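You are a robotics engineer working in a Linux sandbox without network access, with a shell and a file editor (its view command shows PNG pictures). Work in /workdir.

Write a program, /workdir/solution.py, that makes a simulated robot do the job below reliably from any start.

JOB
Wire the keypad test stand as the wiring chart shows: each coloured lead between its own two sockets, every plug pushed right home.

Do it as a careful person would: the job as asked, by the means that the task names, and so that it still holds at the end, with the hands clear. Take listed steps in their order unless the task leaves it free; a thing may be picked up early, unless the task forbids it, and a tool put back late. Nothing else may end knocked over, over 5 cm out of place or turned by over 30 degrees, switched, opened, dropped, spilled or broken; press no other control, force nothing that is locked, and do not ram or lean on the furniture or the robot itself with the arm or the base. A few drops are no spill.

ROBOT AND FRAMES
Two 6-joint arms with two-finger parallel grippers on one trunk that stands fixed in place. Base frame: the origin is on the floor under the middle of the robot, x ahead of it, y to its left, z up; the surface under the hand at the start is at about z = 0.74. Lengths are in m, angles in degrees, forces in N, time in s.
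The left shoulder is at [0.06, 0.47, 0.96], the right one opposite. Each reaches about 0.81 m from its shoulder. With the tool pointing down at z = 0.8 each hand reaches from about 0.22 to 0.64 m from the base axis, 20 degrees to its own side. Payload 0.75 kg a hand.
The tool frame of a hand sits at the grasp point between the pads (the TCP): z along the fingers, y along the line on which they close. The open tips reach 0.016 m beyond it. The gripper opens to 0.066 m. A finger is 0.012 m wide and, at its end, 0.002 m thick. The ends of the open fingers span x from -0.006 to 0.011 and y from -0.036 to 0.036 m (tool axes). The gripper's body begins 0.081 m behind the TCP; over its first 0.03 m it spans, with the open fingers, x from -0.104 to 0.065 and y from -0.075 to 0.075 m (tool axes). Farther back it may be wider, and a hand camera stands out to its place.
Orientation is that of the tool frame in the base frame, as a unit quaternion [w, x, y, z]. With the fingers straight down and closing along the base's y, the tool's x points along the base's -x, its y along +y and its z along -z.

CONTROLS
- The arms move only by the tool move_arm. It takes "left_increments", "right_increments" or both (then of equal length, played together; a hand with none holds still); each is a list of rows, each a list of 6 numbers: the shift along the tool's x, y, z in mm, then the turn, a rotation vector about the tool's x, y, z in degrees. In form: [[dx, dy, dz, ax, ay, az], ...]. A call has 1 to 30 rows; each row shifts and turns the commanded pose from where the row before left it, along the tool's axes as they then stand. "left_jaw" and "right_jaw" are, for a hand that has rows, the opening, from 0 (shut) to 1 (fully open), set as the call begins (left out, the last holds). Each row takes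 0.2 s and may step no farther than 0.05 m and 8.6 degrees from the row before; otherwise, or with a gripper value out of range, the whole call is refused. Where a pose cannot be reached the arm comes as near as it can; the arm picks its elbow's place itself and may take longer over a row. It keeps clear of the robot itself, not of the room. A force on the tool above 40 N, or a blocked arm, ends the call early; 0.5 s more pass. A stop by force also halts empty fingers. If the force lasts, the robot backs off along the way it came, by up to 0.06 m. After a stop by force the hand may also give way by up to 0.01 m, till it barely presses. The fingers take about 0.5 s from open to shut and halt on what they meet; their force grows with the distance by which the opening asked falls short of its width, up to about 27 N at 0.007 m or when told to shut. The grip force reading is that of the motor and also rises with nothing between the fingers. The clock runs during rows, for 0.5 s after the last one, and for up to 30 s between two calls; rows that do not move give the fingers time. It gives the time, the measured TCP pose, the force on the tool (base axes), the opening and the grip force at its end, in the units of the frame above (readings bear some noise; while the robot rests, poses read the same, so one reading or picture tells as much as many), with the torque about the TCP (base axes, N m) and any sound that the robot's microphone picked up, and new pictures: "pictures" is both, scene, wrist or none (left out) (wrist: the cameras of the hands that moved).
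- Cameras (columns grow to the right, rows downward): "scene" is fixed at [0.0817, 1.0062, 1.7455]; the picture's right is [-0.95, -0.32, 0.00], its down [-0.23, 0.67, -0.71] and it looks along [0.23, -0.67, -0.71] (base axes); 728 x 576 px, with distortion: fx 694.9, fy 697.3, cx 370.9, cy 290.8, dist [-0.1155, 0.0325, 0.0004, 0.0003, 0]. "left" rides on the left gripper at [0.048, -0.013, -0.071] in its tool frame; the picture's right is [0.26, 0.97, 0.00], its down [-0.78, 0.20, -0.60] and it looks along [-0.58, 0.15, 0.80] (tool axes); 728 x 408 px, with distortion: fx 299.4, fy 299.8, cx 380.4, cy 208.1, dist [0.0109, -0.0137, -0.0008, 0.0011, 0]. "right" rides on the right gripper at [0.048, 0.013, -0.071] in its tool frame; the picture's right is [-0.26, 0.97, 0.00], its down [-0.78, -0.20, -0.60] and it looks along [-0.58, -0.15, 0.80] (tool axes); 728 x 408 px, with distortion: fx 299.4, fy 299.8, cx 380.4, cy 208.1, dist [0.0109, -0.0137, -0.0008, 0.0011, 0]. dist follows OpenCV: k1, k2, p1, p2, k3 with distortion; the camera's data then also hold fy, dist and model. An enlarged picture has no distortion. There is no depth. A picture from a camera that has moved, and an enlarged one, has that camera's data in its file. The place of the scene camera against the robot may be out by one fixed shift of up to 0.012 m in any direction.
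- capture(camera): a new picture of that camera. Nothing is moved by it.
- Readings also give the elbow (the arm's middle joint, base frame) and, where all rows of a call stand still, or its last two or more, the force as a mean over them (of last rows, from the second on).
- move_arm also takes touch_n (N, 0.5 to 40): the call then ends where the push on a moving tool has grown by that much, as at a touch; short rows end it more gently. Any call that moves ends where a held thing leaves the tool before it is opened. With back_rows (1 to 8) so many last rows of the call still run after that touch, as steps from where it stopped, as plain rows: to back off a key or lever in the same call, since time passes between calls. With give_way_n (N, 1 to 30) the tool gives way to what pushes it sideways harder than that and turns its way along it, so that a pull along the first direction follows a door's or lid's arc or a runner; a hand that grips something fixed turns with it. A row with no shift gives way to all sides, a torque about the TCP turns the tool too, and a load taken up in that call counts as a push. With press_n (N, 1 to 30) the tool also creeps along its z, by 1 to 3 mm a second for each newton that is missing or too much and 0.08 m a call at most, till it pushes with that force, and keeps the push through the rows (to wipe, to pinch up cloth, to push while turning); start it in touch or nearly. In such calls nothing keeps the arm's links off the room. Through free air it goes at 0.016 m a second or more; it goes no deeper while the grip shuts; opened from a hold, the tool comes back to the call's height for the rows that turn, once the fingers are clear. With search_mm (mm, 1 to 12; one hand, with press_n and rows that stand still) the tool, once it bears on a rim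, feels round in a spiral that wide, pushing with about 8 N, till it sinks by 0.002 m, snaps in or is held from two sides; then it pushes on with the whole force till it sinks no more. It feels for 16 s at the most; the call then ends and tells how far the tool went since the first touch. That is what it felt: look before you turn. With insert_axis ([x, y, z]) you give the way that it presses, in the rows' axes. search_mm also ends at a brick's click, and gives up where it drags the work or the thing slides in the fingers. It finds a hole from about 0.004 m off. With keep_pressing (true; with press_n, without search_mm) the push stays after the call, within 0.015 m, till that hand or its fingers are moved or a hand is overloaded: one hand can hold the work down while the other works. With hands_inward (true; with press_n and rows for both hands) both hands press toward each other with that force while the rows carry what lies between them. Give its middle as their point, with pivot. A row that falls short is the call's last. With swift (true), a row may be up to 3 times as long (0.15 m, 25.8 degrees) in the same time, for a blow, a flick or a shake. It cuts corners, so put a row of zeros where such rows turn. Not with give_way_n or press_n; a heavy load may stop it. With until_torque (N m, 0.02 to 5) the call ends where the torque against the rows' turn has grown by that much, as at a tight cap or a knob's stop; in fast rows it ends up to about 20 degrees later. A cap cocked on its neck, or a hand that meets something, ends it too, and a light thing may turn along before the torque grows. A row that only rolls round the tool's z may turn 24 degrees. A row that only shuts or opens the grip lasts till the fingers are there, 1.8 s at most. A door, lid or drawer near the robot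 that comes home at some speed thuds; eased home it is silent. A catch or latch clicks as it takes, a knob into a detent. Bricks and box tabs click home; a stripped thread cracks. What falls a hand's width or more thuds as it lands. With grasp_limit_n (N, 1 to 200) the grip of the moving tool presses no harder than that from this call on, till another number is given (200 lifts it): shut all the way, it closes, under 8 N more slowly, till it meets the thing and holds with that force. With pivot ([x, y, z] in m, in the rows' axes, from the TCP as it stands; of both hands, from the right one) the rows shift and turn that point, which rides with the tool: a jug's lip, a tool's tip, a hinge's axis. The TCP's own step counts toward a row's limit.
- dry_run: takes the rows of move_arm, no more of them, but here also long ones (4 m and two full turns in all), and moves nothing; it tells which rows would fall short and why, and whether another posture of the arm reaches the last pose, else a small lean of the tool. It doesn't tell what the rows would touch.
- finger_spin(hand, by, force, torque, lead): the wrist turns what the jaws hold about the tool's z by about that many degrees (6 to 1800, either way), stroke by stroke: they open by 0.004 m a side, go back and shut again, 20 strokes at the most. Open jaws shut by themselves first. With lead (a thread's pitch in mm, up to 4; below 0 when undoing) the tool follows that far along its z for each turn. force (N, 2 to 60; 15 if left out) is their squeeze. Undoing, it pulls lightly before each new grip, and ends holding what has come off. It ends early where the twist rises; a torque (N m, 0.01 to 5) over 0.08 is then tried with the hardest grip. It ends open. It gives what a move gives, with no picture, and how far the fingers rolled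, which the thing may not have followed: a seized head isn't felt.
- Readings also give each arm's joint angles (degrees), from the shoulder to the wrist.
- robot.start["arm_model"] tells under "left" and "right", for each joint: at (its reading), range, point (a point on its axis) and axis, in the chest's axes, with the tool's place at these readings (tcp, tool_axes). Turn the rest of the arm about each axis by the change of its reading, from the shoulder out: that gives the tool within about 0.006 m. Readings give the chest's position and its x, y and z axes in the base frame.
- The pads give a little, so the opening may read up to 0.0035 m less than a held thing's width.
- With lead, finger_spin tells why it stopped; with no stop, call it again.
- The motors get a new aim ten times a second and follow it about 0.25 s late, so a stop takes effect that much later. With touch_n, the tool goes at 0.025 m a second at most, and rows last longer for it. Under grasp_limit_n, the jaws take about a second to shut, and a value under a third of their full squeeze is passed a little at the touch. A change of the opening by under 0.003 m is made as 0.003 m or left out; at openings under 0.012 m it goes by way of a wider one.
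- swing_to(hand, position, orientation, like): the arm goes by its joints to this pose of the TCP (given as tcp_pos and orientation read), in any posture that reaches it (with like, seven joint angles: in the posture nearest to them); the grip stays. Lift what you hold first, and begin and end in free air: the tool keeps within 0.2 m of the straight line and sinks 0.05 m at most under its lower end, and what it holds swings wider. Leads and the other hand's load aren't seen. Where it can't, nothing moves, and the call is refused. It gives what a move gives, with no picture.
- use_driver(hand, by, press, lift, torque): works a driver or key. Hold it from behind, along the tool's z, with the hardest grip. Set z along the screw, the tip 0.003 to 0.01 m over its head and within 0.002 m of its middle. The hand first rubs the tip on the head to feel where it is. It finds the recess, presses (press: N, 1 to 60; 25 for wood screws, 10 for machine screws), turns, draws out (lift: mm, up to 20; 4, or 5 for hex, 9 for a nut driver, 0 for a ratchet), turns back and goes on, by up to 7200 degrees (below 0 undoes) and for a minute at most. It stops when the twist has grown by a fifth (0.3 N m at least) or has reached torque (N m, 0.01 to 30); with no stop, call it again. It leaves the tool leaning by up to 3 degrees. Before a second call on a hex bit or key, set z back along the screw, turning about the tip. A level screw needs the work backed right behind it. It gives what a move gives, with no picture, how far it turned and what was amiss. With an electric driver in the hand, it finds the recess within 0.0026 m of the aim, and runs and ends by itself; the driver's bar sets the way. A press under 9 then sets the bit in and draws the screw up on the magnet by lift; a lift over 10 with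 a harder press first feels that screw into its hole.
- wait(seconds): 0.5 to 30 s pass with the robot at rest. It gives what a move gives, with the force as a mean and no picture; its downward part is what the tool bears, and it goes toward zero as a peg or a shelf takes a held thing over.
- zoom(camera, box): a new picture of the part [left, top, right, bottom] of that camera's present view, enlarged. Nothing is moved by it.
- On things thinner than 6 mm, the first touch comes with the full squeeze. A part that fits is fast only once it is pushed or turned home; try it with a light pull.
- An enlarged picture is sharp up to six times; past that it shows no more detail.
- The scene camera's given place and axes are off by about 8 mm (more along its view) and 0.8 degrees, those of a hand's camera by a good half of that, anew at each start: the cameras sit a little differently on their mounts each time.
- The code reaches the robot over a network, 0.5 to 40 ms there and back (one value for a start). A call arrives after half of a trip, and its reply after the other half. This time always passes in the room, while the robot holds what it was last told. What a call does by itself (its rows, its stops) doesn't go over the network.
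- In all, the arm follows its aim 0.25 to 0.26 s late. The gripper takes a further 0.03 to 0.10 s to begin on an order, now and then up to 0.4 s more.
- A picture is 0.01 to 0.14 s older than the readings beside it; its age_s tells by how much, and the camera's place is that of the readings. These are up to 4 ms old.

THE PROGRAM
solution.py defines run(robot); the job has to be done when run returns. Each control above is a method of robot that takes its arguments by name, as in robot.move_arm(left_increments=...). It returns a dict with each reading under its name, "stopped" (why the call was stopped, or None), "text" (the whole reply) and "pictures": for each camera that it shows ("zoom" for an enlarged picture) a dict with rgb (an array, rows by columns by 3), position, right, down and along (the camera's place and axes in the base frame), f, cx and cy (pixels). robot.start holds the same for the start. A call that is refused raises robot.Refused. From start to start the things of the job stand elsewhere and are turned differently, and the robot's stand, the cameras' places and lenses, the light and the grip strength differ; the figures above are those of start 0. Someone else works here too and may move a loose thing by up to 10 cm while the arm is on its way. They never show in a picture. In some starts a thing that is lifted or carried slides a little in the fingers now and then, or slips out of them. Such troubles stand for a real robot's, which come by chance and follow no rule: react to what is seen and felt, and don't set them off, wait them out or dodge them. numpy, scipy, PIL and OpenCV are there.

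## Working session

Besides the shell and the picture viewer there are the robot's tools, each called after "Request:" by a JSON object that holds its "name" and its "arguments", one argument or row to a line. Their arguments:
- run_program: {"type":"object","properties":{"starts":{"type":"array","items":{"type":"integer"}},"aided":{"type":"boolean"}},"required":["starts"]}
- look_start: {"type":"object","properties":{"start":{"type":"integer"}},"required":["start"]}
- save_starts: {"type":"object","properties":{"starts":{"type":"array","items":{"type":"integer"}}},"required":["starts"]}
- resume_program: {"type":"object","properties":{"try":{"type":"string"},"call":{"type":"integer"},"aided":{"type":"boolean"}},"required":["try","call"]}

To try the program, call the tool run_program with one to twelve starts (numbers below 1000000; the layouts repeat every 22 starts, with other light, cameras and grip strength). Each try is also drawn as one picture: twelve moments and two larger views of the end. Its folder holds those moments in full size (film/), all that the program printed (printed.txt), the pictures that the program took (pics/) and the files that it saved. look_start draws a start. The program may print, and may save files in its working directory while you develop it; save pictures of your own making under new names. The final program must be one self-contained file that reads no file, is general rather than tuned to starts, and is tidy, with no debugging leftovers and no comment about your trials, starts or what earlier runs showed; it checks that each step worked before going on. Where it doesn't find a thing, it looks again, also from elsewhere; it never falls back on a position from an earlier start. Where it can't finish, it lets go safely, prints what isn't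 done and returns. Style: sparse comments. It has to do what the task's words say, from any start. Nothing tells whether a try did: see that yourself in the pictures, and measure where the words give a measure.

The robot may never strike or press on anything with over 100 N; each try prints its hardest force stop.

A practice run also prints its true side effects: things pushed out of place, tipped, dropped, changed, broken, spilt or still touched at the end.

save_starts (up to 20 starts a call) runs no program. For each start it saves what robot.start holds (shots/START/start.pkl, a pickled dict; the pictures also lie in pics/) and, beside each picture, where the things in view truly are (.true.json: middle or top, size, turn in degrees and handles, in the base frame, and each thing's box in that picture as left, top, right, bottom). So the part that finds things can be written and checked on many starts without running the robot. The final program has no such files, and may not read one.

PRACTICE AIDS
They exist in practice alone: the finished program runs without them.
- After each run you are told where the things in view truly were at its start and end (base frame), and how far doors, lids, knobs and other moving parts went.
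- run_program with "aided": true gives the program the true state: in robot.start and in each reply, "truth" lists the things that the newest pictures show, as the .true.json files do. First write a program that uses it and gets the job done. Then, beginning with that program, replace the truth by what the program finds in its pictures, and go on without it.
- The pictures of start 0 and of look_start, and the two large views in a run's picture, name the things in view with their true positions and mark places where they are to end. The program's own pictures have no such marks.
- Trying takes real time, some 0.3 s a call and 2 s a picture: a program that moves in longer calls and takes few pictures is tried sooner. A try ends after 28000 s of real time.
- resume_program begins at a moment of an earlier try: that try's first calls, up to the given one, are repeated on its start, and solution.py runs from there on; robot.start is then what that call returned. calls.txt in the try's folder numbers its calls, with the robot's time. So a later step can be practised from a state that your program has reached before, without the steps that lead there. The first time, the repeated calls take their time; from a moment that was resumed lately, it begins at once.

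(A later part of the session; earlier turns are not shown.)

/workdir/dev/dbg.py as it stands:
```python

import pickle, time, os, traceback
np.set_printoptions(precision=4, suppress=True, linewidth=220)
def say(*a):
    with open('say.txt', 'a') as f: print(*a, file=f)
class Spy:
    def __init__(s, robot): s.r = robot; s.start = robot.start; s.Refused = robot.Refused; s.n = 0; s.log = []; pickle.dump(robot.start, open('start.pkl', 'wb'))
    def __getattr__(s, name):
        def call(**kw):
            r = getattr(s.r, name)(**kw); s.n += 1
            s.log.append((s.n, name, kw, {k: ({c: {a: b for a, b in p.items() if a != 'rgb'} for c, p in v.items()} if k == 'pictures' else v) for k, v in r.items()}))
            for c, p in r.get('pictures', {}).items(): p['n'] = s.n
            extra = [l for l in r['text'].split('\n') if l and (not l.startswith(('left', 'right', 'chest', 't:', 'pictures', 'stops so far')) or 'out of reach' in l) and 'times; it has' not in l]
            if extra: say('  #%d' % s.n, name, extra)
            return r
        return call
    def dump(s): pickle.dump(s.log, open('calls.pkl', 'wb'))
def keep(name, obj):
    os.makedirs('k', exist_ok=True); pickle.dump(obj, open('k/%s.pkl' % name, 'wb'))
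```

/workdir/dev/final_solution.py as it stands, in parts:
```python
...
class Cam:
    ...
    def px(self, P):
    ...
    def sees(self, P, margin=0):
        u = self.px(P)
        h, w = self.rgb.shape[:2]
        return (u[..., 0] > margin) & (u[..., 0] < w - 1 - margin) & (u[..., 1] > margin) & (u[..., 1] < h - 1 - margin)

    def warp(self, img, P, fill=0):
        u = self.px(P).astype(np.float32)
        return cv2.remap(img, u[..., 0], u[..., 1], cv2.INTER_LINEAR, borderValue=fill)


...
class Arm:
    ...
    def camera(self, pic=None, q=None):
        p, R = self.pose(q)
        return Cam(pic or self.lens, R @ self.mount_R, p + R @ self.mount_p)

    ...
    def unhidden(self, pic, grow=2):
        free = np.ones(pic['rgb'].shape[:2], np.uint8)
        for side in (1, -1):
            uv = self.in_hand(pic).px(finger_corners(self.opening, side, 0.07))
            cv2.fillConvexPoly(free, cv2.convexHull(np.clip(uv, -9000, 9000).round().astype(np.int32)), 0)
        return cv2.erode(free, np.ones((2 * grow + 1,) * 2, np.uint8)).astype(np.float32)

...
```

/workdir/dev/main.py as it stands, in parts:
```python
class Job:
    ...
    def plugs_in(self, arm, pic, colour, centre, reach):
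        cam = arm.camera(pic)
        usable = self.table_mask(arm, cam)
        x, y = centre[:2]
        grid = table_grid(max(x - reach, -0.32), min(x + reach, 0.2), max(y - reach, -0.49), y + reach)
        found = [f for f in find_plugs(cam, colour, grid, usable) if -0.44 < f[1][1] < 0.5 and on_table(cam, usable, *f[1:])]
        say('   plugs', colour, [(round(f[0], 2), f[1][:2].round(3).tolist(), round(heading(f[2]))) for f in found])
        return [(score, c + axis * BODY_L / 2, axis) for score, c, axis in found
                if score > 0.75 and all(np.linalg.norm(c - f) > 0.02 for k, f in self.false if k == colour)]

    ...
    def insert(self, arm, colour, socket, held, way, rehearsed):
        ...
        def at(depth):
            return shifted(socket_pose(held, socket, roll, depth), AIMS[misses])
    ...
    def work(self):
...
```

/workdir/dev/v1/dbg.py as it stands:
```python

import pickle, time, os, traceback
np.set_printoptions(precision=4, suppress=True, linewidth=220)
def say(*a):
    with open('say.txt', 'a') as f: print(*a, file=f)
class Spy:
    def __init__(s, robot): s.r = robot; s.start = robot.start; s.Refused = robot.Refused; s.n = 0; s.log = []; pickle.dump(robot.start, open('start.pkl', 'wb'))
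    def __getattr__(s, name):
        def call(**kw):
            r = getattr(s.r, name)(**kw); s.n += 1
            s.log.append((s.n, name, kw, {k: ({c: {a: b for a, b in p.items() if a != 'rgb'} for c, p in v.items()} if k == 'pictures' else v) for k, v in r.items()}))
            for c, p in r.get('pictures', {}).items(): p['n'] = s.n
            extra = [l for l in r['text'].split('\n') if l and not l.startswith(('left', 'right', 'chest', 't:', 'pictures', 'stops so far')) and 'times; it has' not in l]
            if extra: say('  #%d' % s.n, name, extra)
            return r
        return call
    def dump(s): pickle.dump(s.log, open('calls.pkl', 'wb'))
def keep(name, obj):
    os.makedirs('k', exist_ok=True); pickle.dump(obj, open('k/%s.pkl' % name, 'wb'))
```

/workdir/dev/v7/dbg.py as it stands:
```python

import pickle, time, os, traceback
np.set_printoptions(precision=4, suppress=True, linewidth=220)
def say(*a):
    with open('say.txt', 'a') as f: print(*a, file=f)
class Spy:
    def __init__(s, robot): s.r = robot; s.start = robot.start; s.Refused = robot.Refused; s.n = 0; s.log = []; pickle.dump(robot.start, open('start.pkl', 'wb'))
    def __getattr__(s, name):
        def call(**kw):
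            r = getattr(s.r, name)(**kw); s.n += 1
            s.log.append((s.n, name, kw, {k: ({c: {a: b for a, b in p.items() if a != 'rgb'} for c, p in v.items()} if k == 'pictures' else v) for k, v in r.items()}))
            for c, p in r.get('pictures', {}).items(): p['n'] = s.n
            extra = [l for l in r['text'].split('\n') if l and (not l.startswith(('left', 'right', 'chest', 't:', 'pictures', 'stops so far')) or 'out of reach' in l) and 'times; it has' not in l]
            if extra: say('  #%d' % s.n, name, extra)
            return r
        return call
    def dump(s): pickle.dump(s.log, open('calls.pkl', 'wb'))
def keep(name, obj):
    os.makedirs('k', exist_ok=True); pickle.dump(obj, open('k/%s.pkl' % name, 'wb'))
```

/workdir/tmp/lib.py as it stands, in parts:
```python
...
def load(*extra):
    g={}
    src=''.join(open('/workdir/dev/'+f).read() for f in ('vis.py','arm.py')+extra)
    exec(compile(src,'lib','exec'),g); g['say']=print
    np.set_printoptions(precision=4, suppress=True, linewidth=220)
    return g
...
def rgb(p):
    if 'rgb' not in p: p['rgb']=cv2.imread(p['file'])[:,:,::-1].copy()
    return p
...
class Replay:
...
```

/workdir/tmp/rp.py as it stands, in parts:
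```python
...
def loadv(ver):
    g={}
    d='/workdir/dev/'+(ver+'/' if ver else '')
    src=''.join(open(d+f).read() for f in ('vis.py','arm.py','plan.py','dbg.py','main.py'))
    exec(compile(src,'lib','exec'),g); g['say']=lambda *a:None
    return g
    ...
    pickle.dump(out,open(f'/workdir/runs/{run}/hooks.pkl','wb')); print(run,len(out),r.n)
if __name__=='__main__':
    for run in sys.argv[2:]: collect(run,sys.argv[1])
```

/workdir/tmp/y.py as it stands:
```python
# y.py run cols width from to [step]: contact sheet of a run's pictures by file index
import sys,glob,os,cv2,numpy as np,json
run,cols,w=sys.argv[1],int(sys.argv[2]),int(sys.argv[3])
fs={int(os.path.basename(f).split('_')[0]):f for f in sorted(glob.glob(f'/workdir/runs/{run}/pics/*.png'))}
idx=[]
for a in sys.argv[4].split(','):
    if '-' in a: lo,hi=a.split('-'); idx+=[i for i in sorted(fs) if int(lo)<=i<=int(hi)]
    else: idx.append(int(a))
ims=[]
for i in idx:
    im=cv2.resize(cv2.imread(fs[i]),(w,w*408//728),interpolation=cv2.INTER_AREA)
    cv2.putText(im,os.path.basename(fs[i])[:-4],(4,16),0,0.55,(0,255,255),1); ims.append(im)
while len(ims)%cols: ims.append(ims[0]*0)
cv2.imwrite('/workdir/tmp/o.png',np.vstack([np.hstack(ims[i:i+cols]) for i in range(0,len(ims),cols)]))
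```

Request:
{"name": "run_program", "arguments": {
  "starts": [79,85]
}}

```text
start 79: the program ran to its end; ended at 699 s after 467 calls; force stops 3, the hardest at 60 N; side effects: none; picture: runs/035_start79/film.png
truly, at the start (base frame, m): black test lead middle [0.307, 0.394, 0.743]; black plug middle [0.372, 0.486, 0.746], turned -56.0 degrees; black plug middle [0.422, 0.411, 0.746], turned -56.0 degrees; red test lead middle [0.253, 0.283, 0.743]; red plug middle [0.344, 0.35, 0.746], turned -77.0 degrees; red plug middle [0.365, 0.263, 0.746], turned -77.0 degrees; green test lead middle [0.26, 0.093, 0.743]; green plug middle [0.358, 0.151, 0.746], turned -83.0 degrees; green plug middle [0.37, 0.062, 0.746], turned -83.0 degrees; yellow test lead middle [0.295, -0.034, 0.743]; yellow plug middle [0.397, 0.017, 0.746], turned -87.0 degrees; yellow plug middle [0.402, -0.073, 0.746], turned -87.0 degrees; blue test lead middle [0.295, -0.156, 0.743]; blue plug middle [0.407, -0.132, 0.746], turned -101.0 degrees; blue plug middle [0.39, -0.22, 0.746], turned -101.0 degrees; red test weight middle [0.28, 0.625, 0.748], turned -90.0 degrees
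truly, at the end (base frame, m): black test lead middle [0.287, 0.136, 0.748]; black plug middle [0.318, 0.235, 0.747], turned -25.0 degrees; black plug middle [0.331, 0.228, 0.748], turned -11.0 degrees; red test lead middle [0.347, 0.268, 0.762]; red plug middle [0.44, 0.367, 0.776], turned -89.0 degrees; red plug middle [0.44, 0.219, 0.776], turned -90.0 degrees; green test lead middle [0.338, 0.229, 0.758]; green plug middle [0.44, 0.283, 0.776], turned -90.0 degrees; green plug middle [0.44, 0.177, 0.776], turned -90.0 degrees; yellow test lead middle [0.337, 0.021, 0.757]; yellow plug middle [0.44, 0.051, 0.776], turned -90.0 degrees; yellow plug middle [0.44, -0.013, 0.776], turned -90.0 degrees; blue test lead middle [0.356, 0.015, 0.768]; blue plug middle [0.44, -0.055, 0.776], turned -91.0 degrees; blue plug middle [0.44, 0.092, 0.776], turned -89.0 degrees; tissue box middle [0.61, -0.52, 1.067], turned -87.0 degrees
Stopped early: division by zero
Not done: the red plug for socket 1 from the left is not home (it could not be confirmed).
Not done: the black plug for socket 2 from the left is not home (stopped in row 4 (right hand): the force on the tool passed its limit at 40 N (the readings are from after the stop); the commanded pose is now the measured one).
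Not done: the green plug for socket 3 from the left is not home (it could not be confirmed).
Not done: the red plug for socket 4 from the left is not home (it could not be confirmed).
Not done: the green plug for socket 5 from the left is not home (it could not be confirmed).
Not done: the black plug for socket 6 from the left is not home (stopped in row 4 (right hand): the force on the tool passed its limit at 40 N (the readings are from after the stop); the commanded pose is now the measured one).
Not done: the blue plug for socket 7 from the left is not home (it could not be confirmed).
Not done: the yellow plug for socket 8 from the left is not home (it could not be confirmed).
Not done: the yellow plug for socket 9 from the left is not home (it could not be confirmed).
Not done: the blue plug for socket 10 from the left is not home (it could not be confirmed).

start 85: the program ran to its end; ended at 348 s after 274 calls; force stops 19, the hardest at 60 N; side effects: ts blue lead a on the floor; ts blue lead b on the floor; picture: runs/035_start85/film.png
truly, at the start (base frame, m): black test lead middle [0.373, 0.409, 0.743]; black plug middle [0.464, 0.478, 0.746], turned -76.0 degrees; black plug middle [0.486, 0.391, 0.746], turned -76.0 degrees; red test lead middle [0.253, 0.266, 0.743]; red plug middle [0.367, 0.266, 0.746], turned -113.0 degrees; red plug middle [0.332, 0.184, 0.746], turned -113.0 degrees; green test lead middle [0.283, 0.025, 0.743]; green plug middle [0.351, 0.116, 0.746], turned -61.0 degrees; green plug middle [0.396, 0.037, 0.746], turned -61.0 degrees; yellow test lead middle [0.252, -0.139, 0.743]; yellow plug middle [0.309, -0.04, 0.746], turned -53.0 degrees; yellow plug middle [0.363, -0.112, 0.746], turned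 -53.0 degrees; blue test lead middle [0.315, -0.324, 0.743]; blue plug middle [0.374, -0.227, 0.746], turned -55.0 degrees; blue plug middle [0.427, -0.3, 0.746], turned -55.0 degrees
truly, at the end (base frame, m): black test lead middle [0.354, 0.184, 0.766]; black plug middle [0.44, 0.085, 0.775], turned -91.0 degrees; black plug middle [0.44, 0.275, 0.776], turned -89.0 degrees; red test lead middle [0.341, 0.243, 0.757]; red plug middle [0.44, 0.317, 0.776], turned -90.0 degrees; red plug middle [0.44, 0.169, 0.776], turned -90.0 degrees; green test lead middle [0.34, 0.166, 0.76]; green plug middle [0.44, 0.233, 0.776], turned -90.0 degrees; green plug middle [0.44, 0.127, 0.776], turned -90.0 degrees; yellow test lead middle [0.337, -0.033, 0.758]; yellow plug middle [0.44, 0.001, 0.776], turned -90.0 degrees; yellow plug middle [0.44, -0.063, 0.776], turned -90.0 degrees; blue test lead middle [0.302, -0.578, 0.004]; blue plug middle [0.308, -0.456, 0.008], turned -179.0 degrees; blue plug middle [0.338, -0.515, 0.006], turned 137.0 degrees; tissue box middle [0.61, -0.57, 1.067], turned -87.0 degrees
Stopped early: division by zero
Not done: the red plug for socket 1 from the left is not home (it could not be confirmed).
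Not done: the black plug for socket 2 from the left is not home (it could not be confirmed).
Not done: the green plug for socket 3 from the left is not home (it could not be confirmed).
Not done: the red plug for socket 4 from the left is not home (it could not be confirmed).
Not done: the green plug for socket 5 from the left is not home (it could not be confirmed).
Not done: the black plug for socket 6 from the left is not home (it could not be confirmed).
Not done: the blue plug for socket 7 from the left is not home (stopped in row 3 (right hand): the force on the tool passed its limit at 46 N (the readings are from after the stop); the commanded pose is now the measured one).
Not done: the yellow plug for socket 8 from the left is not home (it could not be confirmed).
Not done: the yellow plug for socket 9 from the left is not home (it could not be confirmed).
Not done: the blue plug for socket 10 from the left is not home (stopped in row 3 (right hand): the force on the tool passed its limit at 46 N (the readings are from after the stop); the commanded pose is now the measured one).
```

```bash
cd /workdir && grep -n "say(" dev/main.py | cut -c1-170; wc runs/035_*/say.txt
```

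```text
43:        say('refit', self.stand, [np.degrees(a.offset).round(2).tolist() for a in self.arms], 'last', (errors(x)[-6:] * ([1.5] * 3 + [np.degrees(self.views[-1][3])] * 
49:        say('found', list(found))
88:            say('wiring', wiring)
108:        say('   plugs', colour, [(round(f[0], 2), f[1][:2].round(3).tolist(), round(heading(f[2]))) for f in found])
138:                say('crossing', a, b, 'lower', lower, 'call', arm.robot.n)
179:                say('   pinned?', other, last_cover(cam, cord, mask))
260:        say('   options', [(round(float(o[0]), 2), o[1][:2].round(3).tolist(), o[3], o[4].name, o[5], o[6]) for o in options])
287:                say('   lying', fit)
315:        say('   pick', origin.round(4), axis.round(3), 'ahead %.3f' % ahead, opening, 'crowd %.2f -> %.2f' % (crowd(grip, OPENING), crowd(grip - ahead, opening)))
328:        say('   closed', arm.opening, arm.reply[arm.name + '_grasp_force'], (arm.pose()[0] - pose[0]) * 1000)
356:        say('   TOW', origin.round(3), 'cover', last_cover(view[1], view[0], view[2]), 'call', self.arms[0].robot.n, plan and (round(plan[0], 2), plan[1].name, plan[2
417:        say('   set down', spot, cost(spot))
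426:        say('   held', held[0] * 1000, held[1], '->', fit.origin * 1000, fit.axis, fit.count, '%.2f' % fit.share)
440:        say('   shift', shift * 1000, '%.2f' % score, count)
448:        say('   CORR', 'wide' if pic else 'near', ((arm.pose()[0] + arm.pose()[1] @ (held[0] + held[1] * PIN_L) - p - R @ (held[0] + held[1] * PIN_L)) * 1000).round(2
466:        say('      tip', (tip * 1000).round(1), np.degrees(R @ held[1])[1:].round(1), 'F', arm.force, arm.heard, [(t['centre'], t['yaw'], t['tilt']) for t in arm.repl
487:            say('   push', force, y, z, 't', arm.reply['t'], trim)
495:        say('   rest', self.tip(arm, held, socket))
504:            say('   PULL OUT', force)
522:            say('SNAG', behind, arm.force)
542:            say('   first', self.tip(arm, held, socket))
564:                say('MISS')
596:            say('PUT BACK')
626:            say('   seated', socket, colour, arm.name, tilt, fit.count, '%.2f' % fit.share, ((fit.origin - SOCKETS[socket]) * 1000).round(1), fit.axis.round(3), 'gap 
643:            say('   regrip', arm.opening)
659:            say('=====', colour, self.open_sockets(colour), 'call', self.arms[0].robot.n)
661:            say(self.arms[0].robot.dump() or '')
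662:            if sum(self.tries.values()) > 11: say(1 / 0)
668:            say('TROUBLE', trouble, '' if isinstance(trouble, Failed) else traceback.format_exc())
693:        say('lying', {c: [(round(s, 2), (o[:2] * 1000).round().tolist(), round(heading(a))) for s, o, a in v] for c, v in self.lying.items()})
696:            say('===== check', 'call', self.arms[0].robot.n)
702:        say('DONE', sorted(self.home), self.tries)
711:    robot = Spy(robot); say('')
716:        say(traceback.format_exc())
722:    say(robot.dump() or '')
   918  12738  67364 runs/035_start79/say.txt
   596   7950  43042 runs/035_start85/say.txt
  1514  20688 110406 total
```

```bash
cd /workdir && grep -v -E "^(refit|  tip|tip|creep|  creep|held|  held|sight|  sight|  stroke|stroke)" runs/035_start79/say.txt | cut -c1-190 | head -150
```

```text
left t 1.4 move 4 q [ 23. -22. 123.  -0.  79.  22.] mm [-0.3 -0.3  1.8] F [ 1.6 -0.4  0.4] open 0.0659
right t 3.3 move 7 q [ 62.  17.  94. -46.  46.  75.] mm [-4.1  0.6 -2.6] F [1.9 3.8 0.1] open 0.04
mount right [-5.1552  0.9526  4.3612] [-0.2482 -0.2261  0.1189] 112 112
right t 5.2 move 2 q [ 66.  27.  80. -29.  57.  65.] mm [-1.1 -0.5  1.7] F [-2.3 -3.5 -0.1] open 0.0
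found [2, 3, 4, 5, 6, 7, 8, 9, 10]
right t 7.1 move 3 q [ 74.  50.  51. -31.  61.  61.] mm [-0.6 -1.   0.6] F [-1.6 -6.5 -0.3] open 0.0
found [0, 1, 2, 3, 4, 5, 6, 7, 8, 9]
right t 9.3 move 5 q [ 74.  55.  29. -11.  94.  70.] mm [-2.2  0.8  1.3] F [-2.  -7.5 -2.2] open 0.0659
   plugs black []
   plugs red [(1.25, [-0.091, 0.127], 15)]
   plugs yellow [(1.25, [-0.061, -0.118], 0)]
   plugs green [(1.24, [-0.086, -0.072], 5), (1.17, [-0.099, 0.016], 5)]
   plugs blue [(0.69, [-0.084, -0.256], -15)]
right t 11.9 move 4 q [ 49.  42.  48.  12. 101.  49.] mm [ 3.2 -4.4 -3. ] F [5.1 4.2 1.1] open 0.0659
   plugs black []
   plugs red []
   plugs yellow [(1.25, [-0.056, -0.208], 0)]
   plugs green [(1.24, [-0.099, 0.017], 10), (1.19, [-0.092, -0.073], 10)]
   plugs blue [(1.25, [-0.052, -0.265], -10), (0.67, [-0.097, -0.346], -15)]
right t 14.8 move 4 q [38. 19. 85. 10. 88. 34.] mm [-1.5 -0.5 -1.7] F [3.3 3.2 0.1] open 0.0659
   plugs black []
   plugs red []
   plugs yellow [(1.1, [-0.063, -0.119], 5)]
   plugs green [(1.04, [-0.091, -0.076], 5)]
   plugs blue [(1.25, [-0.07, -0.354], -10), (1.14, [-0.051, -0.268], -10)]
right t 17.4 move 5 q [ 21. -22. 123.   2.  79.  18.] mm [0.  1.5 2.6] F [1.7 1.  1.4] open 0.0659
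left t 20.4 move 12 q [ 48. -17. 135. -49.  32.  70.] mm [-0.9 -1.1 -2.2] F [ 0.2 -1.   1.6] open 0.04
mount left [-0.972  -7.6455  2.8403] [ 0.0953  0.0059 -0.6543] 112 112
left t 22.4 move 2 q [ 57.  -8. 129. -33.  42.  65.] mm [ 2.8  3.3 -2.1] F [-1.2  2.3 -0.2] open 0.0
found [0, 1, 2, 3, 4, 5, 6, 7, 8, 9, 10]
left t 24.2 move 2 q [ 60.   6. 126. -54.  29.  81.] mm [ 3.2  3.9 -2.9] F [-0.9  2.2 -0.3] open 0.0
found [1, 2, 3, 4, 5, 6, 7, 8, 9, 10]
left t 26.4 move 6 q [ 65. -15. 102. -43.  68.  63.] mm [-0.7 -0.1 -2.6] F [-0.1  0.5 -0.3] open 0.0
wiring {0: 'red', 1: 'black', 2: 'green', 3: 'red', 4: 'green', 5: 'black', 6: 'blue', 7: 'yellow', 8: 'yellow', 9: 'blue'}
left t 29.9 move 13 q [ -8.   1. 112.  -4.  82.  -6.] mm [-4.3 -0.3 -5.2] F [-3.1 -0.3 -1.2] open 0.0659
   plugs black [(1.24, [-0.082, 0.348], 35), (0.68, [-0.112, 0.223], 15)]
   plugs red [(1.13, [-0.111, 0.213], 10), (1.05, [-0.091, 0.127], 10), (0.65, [-0.175, 0.486], 130)]
   plugs yellow []
   plugs green []
   plugs blue []
left t 33.0 move 4 q [ 17.   4. 107.   2.  83.  17.] mm [ 2.1  0.4 -0.9] F [-2.4  0.9 -0.9] open 0.0659
   plugs black [(1.24, [-0.034, 0.274], 35), (1.21, [-0.082, 0.349], 35)]
   plugs red [(1.25, [-0.095, 0.126], 10), (1.18, [-0.113, 0.215], 10), (0.66, [-0.176, 0.485], -20)]
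   plugs yellow []
   plugs green [(1.25, [-0.101, 0.016], 5)]
   plugs blue []
left t 35.6 move 3 q [36. 15. 92.  6. 85. 35.] mm [-1.1 -1.1  0.3] F [-3.   2.6 -1.1] open 0.0659
   plugs black [(0.93, [-0.093, 0.341], 25)]
   plugs red [(1.24, [-0.094, 0.128], 15), (1.22, [-0.116, 0.217], 15)]
   plugs yellow [(1.24, [-0.064, -0.117], 5)]
   plugs green [(1.25, [-0.092, -0.073], 5), (1.19, [-0.104, 0.016], 5)]
   plugs blue []
left t 38.4 move 3 q [ 29.  -9. 121.   5.  80.  28.] mm [-0.5 -1.1  1.9] F [ 1.7 -1.5  0. ] open 0.0659
   pieces ('black', 'red') [np.int64(3), np.int64(1)]
crossing black red lower black call 27
lying {'black': [(1.24, [-68.0, 357.0], 35), (1.24, [-20.0, 283.0], 35)], 'red': [(1.25, [-79.0, 129.0], 10), (1.22, [-100.0, 221.0], 15)], 'yellow': [(1.25, [-39.0, -208.0], 0), (1.25, [-44
===== red [0, 3] call 27
left t 39.6 move 2 q [ 28.   3. 107.   5.  82.  27.] mm [ 0.8 -0.9  1.6] F [-2.   1.6 -1.5] open 0.0659
   plugs red [(1.24, [-0.092, 0.127], 10), (1.21, [-0.115, 0.214], 10)]
   options [(0.67, [-0.099, 0.217], 0, 'left', 10, True), (4.49, [-0.099, 0.217], 3, 'left', 10, True), (4.22, [-0.076, 0.13], 0, 'left', 10, True), (0.51, [-0.076, 0.13], 3, 'left', 15, Tru
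left t 42.4 move 7 q [ 41.  24. 111. -21.  35.  57.] mm [ 4.6 -0.3  2.2] F [-2.8  2.2  0.6] open 0.0318
left t 44.0 creep 4 mm [ 0.5  0.5 -0.5] F [-0.3 -1.1  0.5] open 0.0318
   shift [ 0.  -2.8 -0.4] 0.98 80
   CORR wide [ 0.28  3.13 -0.03]
left t 45.2 move 2 q [ 42.  15. 112. -18.  43.  54.] mm [ 3.4  4.9 -2.1] F [ 1.8  0.2 -0.6] open 0.0318
left t 46.7 move 4 q [ 43.  15. 126. -27.  32.  74.] mm [3.2 4.1 0.1] F [ 0.5 -0.2  0.9] open 0.0396
   plugs red [(1.24, [-0.089, 0.127], 15)]
   lying Fit(count=np.int64(173), share=np.float64(0.9251336898395722), origin=array([-0.075 ,  0.13  ,  0.0055]), axis=array([ 0.9742,  0.2252, -0.0148]))
   pick [-0.075   0.13    0.0055] [ 0.974  0.225 -0.015] ahead 0.000 0.028 crowd 0.00 -> 0.00
left t 48.3 creep 3 mm [ 0.9 -1.6  1.6] F [-2.5  1.1  0.8] open 0.0278
left t 49.7 creep 4 mm [ 1.1 -1.1  1.9] F [-1.8  1.6  1.2] open 0.0278
left t 50.8 creep 3 mm [ 2.5 -0.7  1.6] F [-1.6 -2.3 11.4] open 0.0278
   closed 0.0115 32.8 [1.3316 6.7881 0.4541]
left t 54.0 move 9 q [ 43.  25. 114. -25.  31.  62.] mm [3.6 0.6 2.3] F [-3.   1.6  0.8] open 0.0115
left t 55.6 creep 4 mm [-0.3  1.7 -2. ] F [-2.2  1.9  0.2] open 0.0115
   shift [0. 0. 0.] 0.69 73
   CORR wide [ 0.27 -0.13 -0.35]
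   held [-13.2261  -0.      15.4981] [-0.9621 -0.      0.2726] -> [-14.5119   0.1149  15.4786] [-0.9702 -0.0025  0.2424] 94 0.90
      tip [-19.9 -12.4   1.4] [0.2 2.1] F [-2.2  1.9  0.2]  []
   first [-0.0199 -0.0124  0.0014]
left t 57.8 creep 5 mm [-0.2  0.1 -0.4] F [-2.3  2.1  0.9] open 0.0115
   shift [ 0.   0.2 -0.2] 0.43 9
   held [-14.5119   0.1149  15.4786] [-0.9702 -0.0025  0.2424] -> [-14.3889   0.1015  15.3156] [-0.9689 -0.0002  0.2475] 94 0.91
left t 59.0 creep 2 mm [0.5 0.3 0.8] F [-2.   2.4  0.7] open 0.0115
      tip [-3.5  0.2  0.8] [-0.3  0.3] F [-2.   2.4  0.7]  []
left t 59.7 creep 1 mm [ 0.9 -0.1  0.7] F [-2.8  1.5  1.1] open 0.0115
      tip [-1.5 -0.1  1. ] [0.  0.8] F [-2.8  1.5  1.1]  []
left t 60.7 creep 1 mm [ 0.6 -0.1  0.4] F [-1.7  2.8  1.8] open 0.0115
      tip [-1.4  0.   0.6] [0.3 0.7] F [-1.7  2.8  1.8]  []
left t 61.6 creep 2 mm [-1.9 -0.1 -0.8] F [-2.7  1.   0.6] open 0.0115
      tip [ 1.5 -0.1 -0.9] [-0.1  0.2] F [-2.7  1.   0.6]  []
   push 5 0 0 t 62.3 [ 0. -2.]
      tip [ 3.1 -0.3  0.2] [-0.3  0.3] F [-3.8  0.  -0.3]  []
   push 10 0 0 t 63.0 [-0.7928 -1.4067]
      tip [ 7.1 -0.4  0.2] [-0.3  0.4] F [-6.  -1.1 -2.5]  []
   push 15 0 0 t 63.7 [-2.053  -3.1005]
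      tip [ 9.7 -0.5 -0.2] [-0.8  0.4] F [-14.4   0.   -0.7]  []
  #51 move_arm ['heard: snap']
   push 19 0 -2 t 64.4 [-2.5764 -3.6761]
      tip [13.8 -0.6 -0.2] [-0.4  0.7] F [-14.2  -0.1  -0.6] snap []
   push 21 0 -4 t 65.2 [-3.0691 -5.0426]
      tip [14.5 -0.8 -0.4] [-0.7  0.5] F [-22.6   2.6   6.5] snap []
      tip [14.2 -0.8 -0.2] [-0.3  0.3] F [-1.6  2.   4. ] snap []
   rest [ 0.0142 -0.0008 -0.0002]
left t 68.2 move 6 q [ 39.  21. 105. -16.  44.  48.] mm [ 0.8  3.9 -3.7] F [-0.2  0.4 -2.1] open 0.0244

===== red [0] call 54
left t 70.1 move 5 q [ 22.  -0. 113.   3.  82.  21.] mm [ 1.1  1.2 -1. ] F [ 3.5 -0.8  0.7] open 0.0659
   plugs red [(1.16, [-0.115, 0.217], 20)]
   options [(0.64, [-0.099, 0.223], 0, 'left', 10, True)]
left t 72.2 move 6 q [ 19.  15. 125.  -9.  30.  25.] mm [0.8 0.6 3.1] F [ 0.3 -0.5  0.9] open 0.0318
left t 73.5 creep 3 mm [ 2.5 -0.5 -1.3] F [-2.9  0.3  2.3] open 0.0318
   shift [ 0.  -0.8  0. ] 0.96 75
   CORR wide [-1.37  0.44  0.91]
left t 74.6 move 2 q [ 20.   5. 125.  -8.  41.  24.] mm [ 0.5  1.3 -1.9] F [ 2.2 -0.5 -0.8] open 0.0318
left t 76.5 move 6 q [ 30.   8. 137. -19.  30.  64.] mm [ 1.5  2.2 -0.1] F [ 0.6 -0.9  2.2] open 0.04
   plugs red [(1.15, [-0.112, 0.217], 20)]
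   lying Fit(count=np.int64(134), share=np.float64(0.9436619718309859), origin=array([-0.0967,  0.2216,  0.0051]), axis=array([ 0.9493,  0.3136, -0.0205]))
   pick [-0.0967  0.2216  0.0051] [ 0.949  0.314 -0.021] ahead -0.007 0.028 crowd 0.22 -> 0.10
left t 78.2 creep 4 mm [ 1.4 -1.2  2.4] F [-2.2  0.6  0.6] open 0.0281
left t 80.3 creep 7 mm [ 0.  -0.6 -0.3] F [-2.2  0.8  1.5] open 0.0281
left t 81.1 creep 1 mm [ 0.3 -0.4  0.9] F [-3.1  0.6  2.9] open 0.0281
   closed 0.0107 33.0 [3.2296 1.6421 0.3423]
left t 84.1 move 8 q [ 21.  17. 129. -14.  23.  31.] mm [ 2.3 -1.9  1. ] F [-2.6  1.9  1.8] open 0.0107
left t 85.6 creep 4 mm [0.3 1.9 0.2] F [-2.1  0.7  1. ] open 0.0107
   shift [0.  0.4 0. ] 0.68 53
   CORR wide [-0.2  -0.41 -0.15]
   held [-14.3877  -0.      14.1692] [-0.9794 -0.      0.2021] -> [-17.9416   0.4331  11.2097] [-0.9926  0.0124  0.1209] 68 0.84
      tip [-18.1 -11.9   5.8] [0.9 4.7] F [-2.1  0.7  1. ] snap []
   first [-0.0181 -0.0119  0.0058]
left t 87.9 creep 4 mm [ 0.5 -0.3  1. ] F [-2.   0.8  0.5] open 0.0107
   shift [0.  0.2 4.6] 0.57 5
   held [-17.9416   0.4331  11.2097] [-0.9926  0.0124  0.1209] -> [-17.9882   0.374   10.928 ] [-0.994   0.0101  0.1086] 68 0.84
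left t 89.6 creep 2 mm [-0.5  0.  -0.1] F [-3.5  0.7  0.5] open 0.0107
      tip [-4.5  0.1  0.2] [0.  0.7] F [-3.5  0.7  0.5] snap []
left t 90.3 creep 1 mm [-0.5  0.3 -0.9] F [-2.8 -0.7  1. ] open 0.0107
      tip [-3.1  0.2 -0.9] [-0.1  0.2] F [-2.8 -0.7  1. ] snap []
left t 91.4 creep 3 mm [1.8 0.4 0.1] F [-0.1 -0.3 -1.5] open 0.0107
      tip [-0.2  0.3  0.4] [-0.1  0.7] F [-0.1 -0.3 -1.5] snap []
left t 92.5 creep 3 mm [-1.7 -0.3  0.4] F [-3.9  0.1  0.8] open 0.0107
      tip [ 1.7 -0.1  0.4] [0.2 0.2] F [-3.9  0.1  0.8]  []
   push 5 0 0 t 93.2 [ 0. -2.]
      tip [ 2.9 -0.2  0.5] [-0.1  0.3] F [-6.1 -0.5 -3.6]  []
   push 10 0 0 t 93.9 [-1.0785 -4.5129]
      tip [ 6.6 -0.5  1.7] [0.  0.9] F [-7.3  0.5 -3.8]  []
   push 15 0 0 t 94.7 [-1.4697 -7.2191]
      tip [ 9.2 -0.3  1.5] [0.1 0.9] F [-15.9   0.7   1.2]  []
   push 19 0 -2 t 95.4 [-1.4641 -8.    ]
      tip [12.  -0.2  1.4] [0.2 0.9] F [-16.9  -1.    2.3]  []
```

```bash
cd /workdir && cat > tmp/k.sh <<'E'
#!/bin/bash
grep -E "^(=====|TROUB|PUT|MISS|SNAG|crossing|lying|DONE|   TOW|   pinned|   set down|   pick |   options|   closed|   PULL|  #.*(stopp|reach))" /workdir/runs/$1/say.txt | sed 's/np.float64//g; s/array//g; s/  */ /g' | cut -c1-${2:-200}
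E
chmod +x tmp/k.sh; tmp/k.sh 035_start79 210 | awk '/===== black/{p=1} /===== (red|green|yellow|blue)/{p=0;print} p' 
```

```text
===== red [0, 3] call 27
===== red [0] call 54
===== green [2, 4] call 82
===== green [4] call 108
===== black [1, 5] call 149
 TOW [0.048 0.325 0.006] cover 0.1631 call 151 ((18.2), 'left', ([-0.06 , 0.233, 0.002]), 28, 20, ([-0.152, 0.075, 0.018]), ([-0.066, 0.193, 0.006]), 54)
 closed 0.0022 32.9 [3.5457 0.1812 0.2974]
 #156 move_arm ['stopped in row 13 (left hand): the arm was blocked; the commanded pose is now the measured one']
TROUBLE stopped in row 13 (left hand): the arm was blocked; the commanded pose is now the measured one 
===== black [1, 5] call 157
 TOW [-0.042 0.266 0.006] cover 0.1381 call 159 ((6.03), 'left', ([-0.112, 0.123, 0.002]), 23, 8, ([-0.158, -0.05 , 0.017]), ([-0.106, 0.104, 0.006]), 71)
 closed 0.0026 32.8 [-1.4015 2.0044 -0.0231]
===== black [1, 5] call 167
 options [(2.19, [-0.145, 0.086], 1, 'left', 15, True), (2.11, [-0.145, 0.086], 5, 'left', 15, True)]
TROUBLE the black plug does not lie as it was seen 
===== black [1, 5] call 180
 options [(2.37, [-0.144, 0.083], 1, 'left', 15, True), (2.28, [-0.144, 0.083], 5, 'left', 15, True)]
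TROUBLE the black plug does not lie as it was seen 
===== black [1, 5] call 196
 options [(2.8, [-0.126, 0.081], 1, 'left', 15, True), (2.69, [-0.126, 0.081], 5, 'left', 15, True)]
TROUBLE the black plug does not lie as it was seen 
===== yellow [7, 8] call 210
===== yellow [8] call 239
===== blue [6, 9] call 263
===== blue [6] call 289
===== black [1, 5] call 327
 options [(2.72, [-0.148, 0.083], 1, 'left', 15, True), (2.63, [-0.148, 0.083], 5, 'left', 15, True)]
TROUBLE the black plug does not lie as it was seen 
===== black [1, 5] call 344
 options [(2.85, [-0.125, 0.081], 1, 'left', 15, True), (2.74, [-0.125, 0.081], 5, 'left', 15, True)]
TROUBLE the black plug does not lie as it was seen 
===== black [1, 5] call 358
 options [(2.86, [-0.127, 0.081], 1, 'left', 15, True), (2.75, [-0.127, 0.081], 5, 'left', 15, True)]
TROUBLE the black plug does not lie as it was seen 
===== black [1, 5] call 371
 options [(2.68, [-0.148, 0.083], 1, 'left', 15, True), (2.59, [-0.148, 0.083], 5, 'left', 15, True)]
TROUBLE the black plug does not lie as it was seen 
===== black [1, 5] call 386
 options [(2.99, [-0.208, -0.057], 1, 'left', 15, True), (2.44, [-0.208, -0.057], 5, 'left', 15, True)]
TROUBLE the black plug does not lie as it was seen 
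===== black [1, 5] call 409
 #426 move_arm ['stopped in row 4 (right hand): the force on the tool passed its limit at 60 N (the readings are from after the stop); the commanded pose is now the measured one']
TROUBLE stopped in row 4 (right hand): the force on the tool passed its limit at 60 N (the readings are from after the stop); the commanded pose is now the measured one 
===== black [1, 5] call 427
 #445 move_arm ['stopped in row 4 (right hand): the force on the tool passed its limit at 52 N (the readings are from after the stop); the commanded pose is now the measured one']
TROUBLE stopped in row 4 (right hand): the force on the tool passed its limit at 52 N (the readings are from after the stop); the commanded pose is now the measured one 
===== black [1, 5] call 446
 #464 move_arm ['stopped in row 4 (right hand): the force on the tool passed its limit at 40 N (the readings are from after the stop); the commanded pose is now the measured one']
TROUBLE stopped in row 4 (right hand): the force on the tool passed its limit at 40 N (the readings are from after the stop); the commanded pose is now the measured one 
DONE [] Counter({'black': 12})
```

```bash
cd /workdir && tmp/k.sh 035_start85 230 | awk '/===== blue/{p=1} /===== (red|green|yellow|black)/{p=0;print} p' | head -24; python tmp/y.py 034_start79 4 400 30,34,66,98,101,161,162,164,171,173,174,177,178,179,182,292
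```

```text
===== red [0, 3] call 26
===== red [3] call 48
===== green [2, 4] call 68
===== green [4] call 93
===== black [1, 5] call 114
===== black [1, 5] call 124
===== black [5] call 161
===== yellow [7, 8] call 189
===== yellow [7] call 212
===== blue [6, 9] call 239
 TOW [-0.019 -0.378 0.006] cover 0 call 241 ((4.49), 'right', ([-0.157, -0.46 , 0.002]), -5, 8, ([-0.157, -0.679, 0.017]), ([-0.108, -0.524, 0.006]), 73)
 closed 0.0028 32.8 [ 3.8877 2.5603 -0.0181]
===== blue [6, 9] call 249
 #250 move_arm ['stopped in row 9 (right hand): the force on the tool passed its limit at 40 N (the readings are from after the stop); the commanded pose is now the measured one']
TROUBLE stopped in row 9 (right hand): the force on the tool passed its limit at 40 N (the readings are from after the stop); the commanded pose is now the measured one 
===== blue [6, 9] call 251
 #252 move_arm ['stopped in row 3 (right hand): the force on the tool passed its limit at 56 N (the readings are from after the stop); the commanded pose is now the measured one']
TROUBLE stopped in row 3 (right hand): the force on the tool passed its limit at 56 N (the readings are from after the stop); the commanded pose is now the measured one 
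===== blue [6, 9] call 253
 #254 move_arm ['stopped in row 3 (right hand): the force on the tool passed its limit at 60 N (the readings are from after the stop); the commanded pose is now the measured one']
TROUBLE stopped in row 3 (right hand): the force on the tool passed its limit at 60 N (the readings are from after the stop); the commanded pose is now the measured one 
===== blue [6, 9] call 255
 #256 move_arm ['stopped in row 2 (right hand): the force on the tool passed its limit at 50 N (the readings are from after the stop); the commanded pose is now the measured one']
TROUBLE stopped in row 2 (right hand): the force on the tool passed its limit at 50 N (the readings are from after the stop); the commanded pose is now the measured one 
```

View /workdir/tmp/o.png

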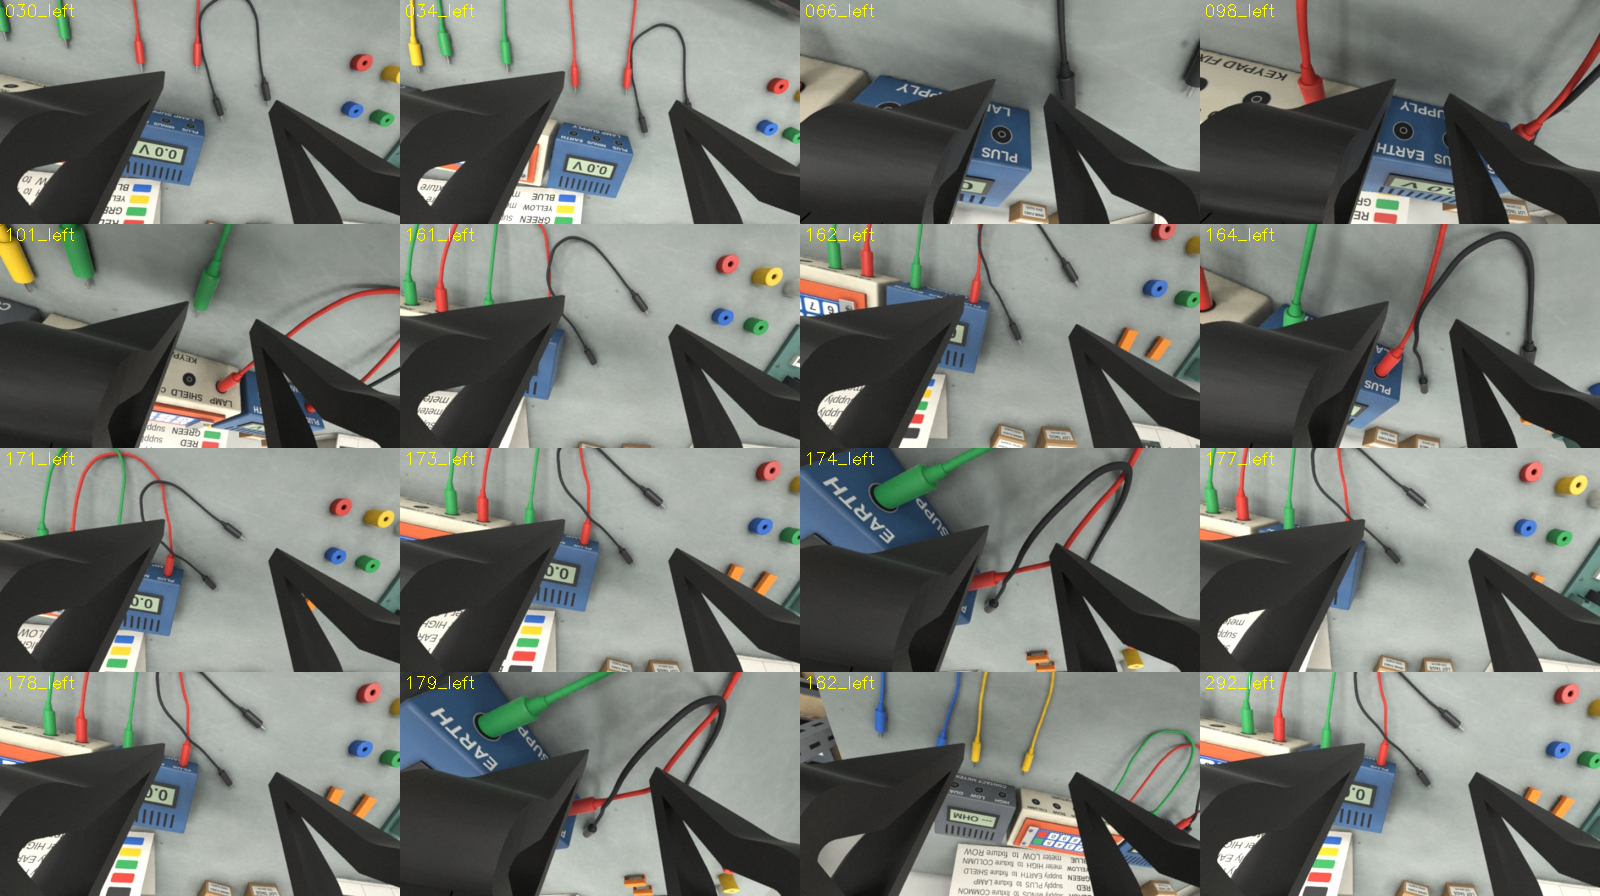

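```bash
cd /workdir && cat > tmp/top.py <<'E'
import sys; sys.path.insert(0,'/workdir/tmp')
from rp import *
def looks(run,ver='v7'):
    g=loadv(ver); r=Replay(run); r.dump=lambda:None; out=[]
    J=g['Job']; f=J.look_down
    def w(self,*a,**k):
        arm,pic=f(self,*a,**k); out.append((r.n,arm.name,arm.camera(pic),arm.unhidden(pic),arm.pose(),self.stand.copy())); return arm,pic
    J.look_down=w
    job=J(r)
    try: job.work()
    except Done: pass
    except Exception as e: print(e)
    return g,job,out
if __name__=='__main__':
    g,job,out=looks(sys.argv[1])
    print(job.stand)
    grid=g['table_grid'](-0.42,0.3,-0.75,0.7,0.001,0)[::-1,::-1]
    acc=np.zeros(grid.shape[:2]+(3,)); wt=np.zeros(grid.shape[:2])
    for n,name,cam,us,pose,st in out[:6]:
        cam=cam.at(cam.R,cam.p+np.r_[st[:3]-job.stand[:3]])
        d=np.linalg.norm((grid-cam.p)[...,:2],axis=2)
        w=cam.warp(us,grid)*cam.sees(grid,1)*np.exp(-d/0.02)
        acc+=cam.warp(cam.rgb,grid)*w[...,None]; wt+=w
    im=(acc/np.maximum(wt,1e-30)[...,None]).astype(np.uint8)[:,:,::-1].copy()
    for y in np.arange(-0.7,0.7,0.1):
        j=int(round((0.7-y)*1000)); cv2.line(im,(j,0),(j,720),(0,255,255),1); cv2.putText(im,'%.1f'%y,(j+2,14),0,0.45,(0,255,255),1)
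    for x in np.arange(-0.4,0.3,0.1):
        i=int(round((0.3-x)*1000)); cv2.line(im,(0,i),(1450,i),(0,255,255),1); cv2.putText(im,'%.1f'%x,(2,i-3),0,0.45,(0,255,255),1)
    cv2.imwrite('/workdir/tmp/o.png',im)
E
python tmp/top.py 035_start85; grep -B3 -A3 -E "#(250|252) " runs/035_start85/say.txt | cut -c1-160;  grep -B4 -A2 -E "#(426) " runs/035_start79/say.txt | cut -c1-160
```

```text
division by zero
[0.4521 0.0922 0.7405 1.1801]
right t 311.7 move 6 q [ -32.    3.  133.   10.   49. -118.] mm [ 1.6  5.9 -4.7] F [-0.7 -1.2 -1.8] open 0.0238

===== blue [6, 9] call 249
  #250 move_arm ['stopped in row 9 (right hand): the force on the tool passed its limit at 40 N (the readings are from after the stop); the commanded pose is no
TROUBLE stopped in row 9 (right hand): the force on the tool passed its limit at 40 N (the readings are from after the stop); the commanded pose is now the meas
RESYNC [-0.1 -0.6 -1.6  0.3 -0.   0.9]
right t 315.5 move 5 q [ -3.  -5. 121.   5.  77. -41.] mm [-9.3  0.3 -9.5] F [-7.8  0.2 -5.9] open 0.0655

===== blue [6, 9] call 251
  #252 move_arm ['stopped in row 3 (right hand): the force on the tool passed its limit at 56 N (the readings are from after the stop); the commanded pose is no
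TROUBLE stopped in row 3 (right hand): the force on the tool passed its limit at 56 N (the readings are from after the stop); the commanded pose is now the meas
right t 318.1 move 5 q [ -0.  -6. 115.   3.  89. -31.] mm [-15.    1.1 -16. ] F [-18.2   0.8 -13. ] open 0.0655

   plugs black [(0.64, [-0.133, 0.107], 70)]
left t 625.0 move 3 q [  9. -18. 132.   1.  81.   8.] mm [ 0.7 -2.6 -3. ] F [ 1.9 -0.3  0.5] open 0.0655
   plugs black [(0.84, [-0.156, 0.07], 50)]
left t 626.4 move 3 q [ 23. -23. 124.  -1.  78.  22.] mm [-2.4 -0.9 -3.1] F [ 0.4 -0.2 -1.3] open 0.0655
  #426 move_arm ['stopped in row 4 (right hand): the force on the tool passed its limit at 60 N (the readings are from after the stop); the commanded pose is no
TROUBLE stopped in row 4 (right hand): the force on the tool passed its limit at 60 N (the readings are from after the stop); the commanded pose is now the meas
right t 629.9 move 6 q [ 25.  -8. 105.   5.  88.  25.] mm [-6.  -0.6 -6.3] F [-4.1  1.  -3.7] open 0.0659
```

View /workdir/tmp/o.png

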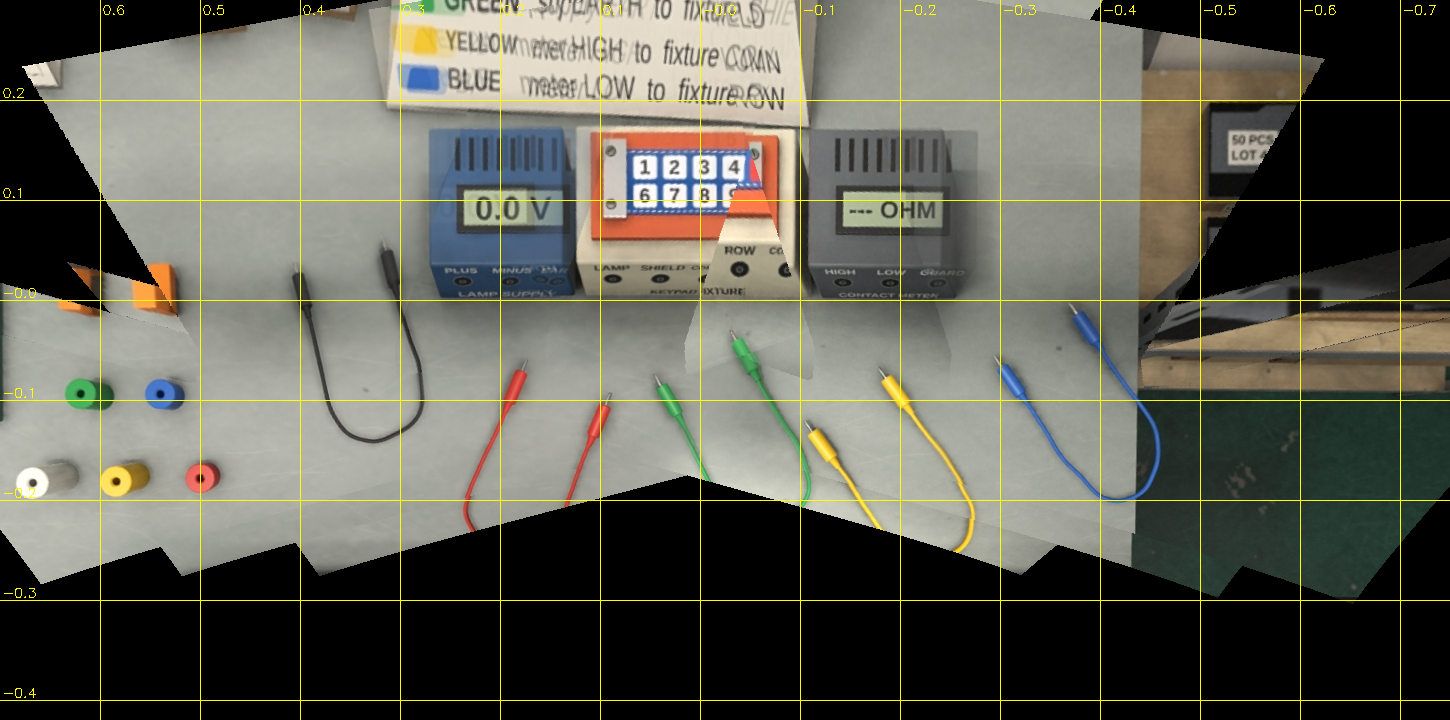

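```bash
cd /workdir && cat > tmp/ov.py <<'E'
import sys; sys.path.insert(0,'/workdir/tmp')
from top import *
res=[]
for run in ('035_start85','035_start79'):
    g,job,out=looks(run)
    print(run,[(n,name[0],pose[0].round(2).tolist()) for n,name,cam,us,pose,st in out if pose[0][1]<-0.2 or pose[0][0]<-0.25])
    res+=[(run,n,name,cam.R,cam.p,{k:v for k,v in cam.pic.items()},us,pose) for n,name,cam,us,pose,st in out]
pickle.dump(res,open('/workdir/tmp/looks.pkl','wb'))
E
python tmp/ov.py
```

```text
division by zero
035_start85 [(12, 'r', [-0.1, -0.33, 0.21]), (240, 'r', [-0.08, -0.35, 0.21]), (241, 'r', [-0.1, -0.42, 0.21])]
division by zero
035_start79 [(12, 'r', [-0.1, -0.33, 0.21]), (241, 'r', [-0.08, -0.2, 0.22]), (264, 'r', [-0.08, -0.31, 0.21]), (290, 'r', [-0.09, -0.36, 0.21]), (396, 'r', [-0.1, -0.23, 0.21]), (401, 'r', [-0.21, -0.3, 0.21]), (416, 'r', [-0.1, -0.22, 0.21]), (420, 'r', [-0.21, -0.29, 0.21]), (421, 'r', [-0.1, -0.35, 0.21]), (428, 'r', [-0.27, -0.06, 0.19]), (435, 'r', [-0.11, -0.23, 0.21]), (439, 'r', [-0.21, -0.3, 0.21]), (440, 'r', [-0.1, -0.35, 0.21]), (447, 'r', [-0.27, -0.06, 0.19]), (454, 'r', [-0.1, -0.23, 0.21]), (458, 'r', [-0.21, -0.3, 0.21]), (459, 'r', [-0.1, -0.35, 0.21])]
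```

```bash
cd /workdir && cat > tmp/ov2.py <<'E'
import sys; sys.path.insert(0,'/workdir/tmp')
from rp import *
g=loadv('v7'); res=pickle.load(open('/workdir/tmp/looks.pkl','rb')); ims=[]
for run,n,name,R,p,pic,us,pose in res:
    if (run[-2:],n) in (('85',241),('79',401),('79',421),('79',428)):
        cam=g['Cam'](pic,R,p); im=cam.rgb[:,:,::-1].copy()
        def line(a,b,c):
            P=np.linspace(a,b,60); ok=(P-p)@R[:,2]>0.02
            for u in cam.px(P[ok]):
                if abs(u).max()<2000: cv2.circle(im,tuple(int(v) for v in u),1,c,-1)
        line([-0.4,-0.435,0],[0.3,-0.435,0],(0,255,255)); line([-0.32,-0.435,0],[-0.32,0.4,0],(255,0,255))
        line([-0.02,-0.46,-0.7],[-0.02,-0.46,0.4],(0,0,255))
        cv2.putText(im,f'{run} {n}',(4,400),0,0.55,(0,255,255),1); ims.append(im)
cv2.imwrite('/workdir/tmp/o.png',np.vstack([np.hstack(ims[:2]),np.hstack(ims[2:])]))
E
python tmp/ov2.py
```

```text
(no output)
```

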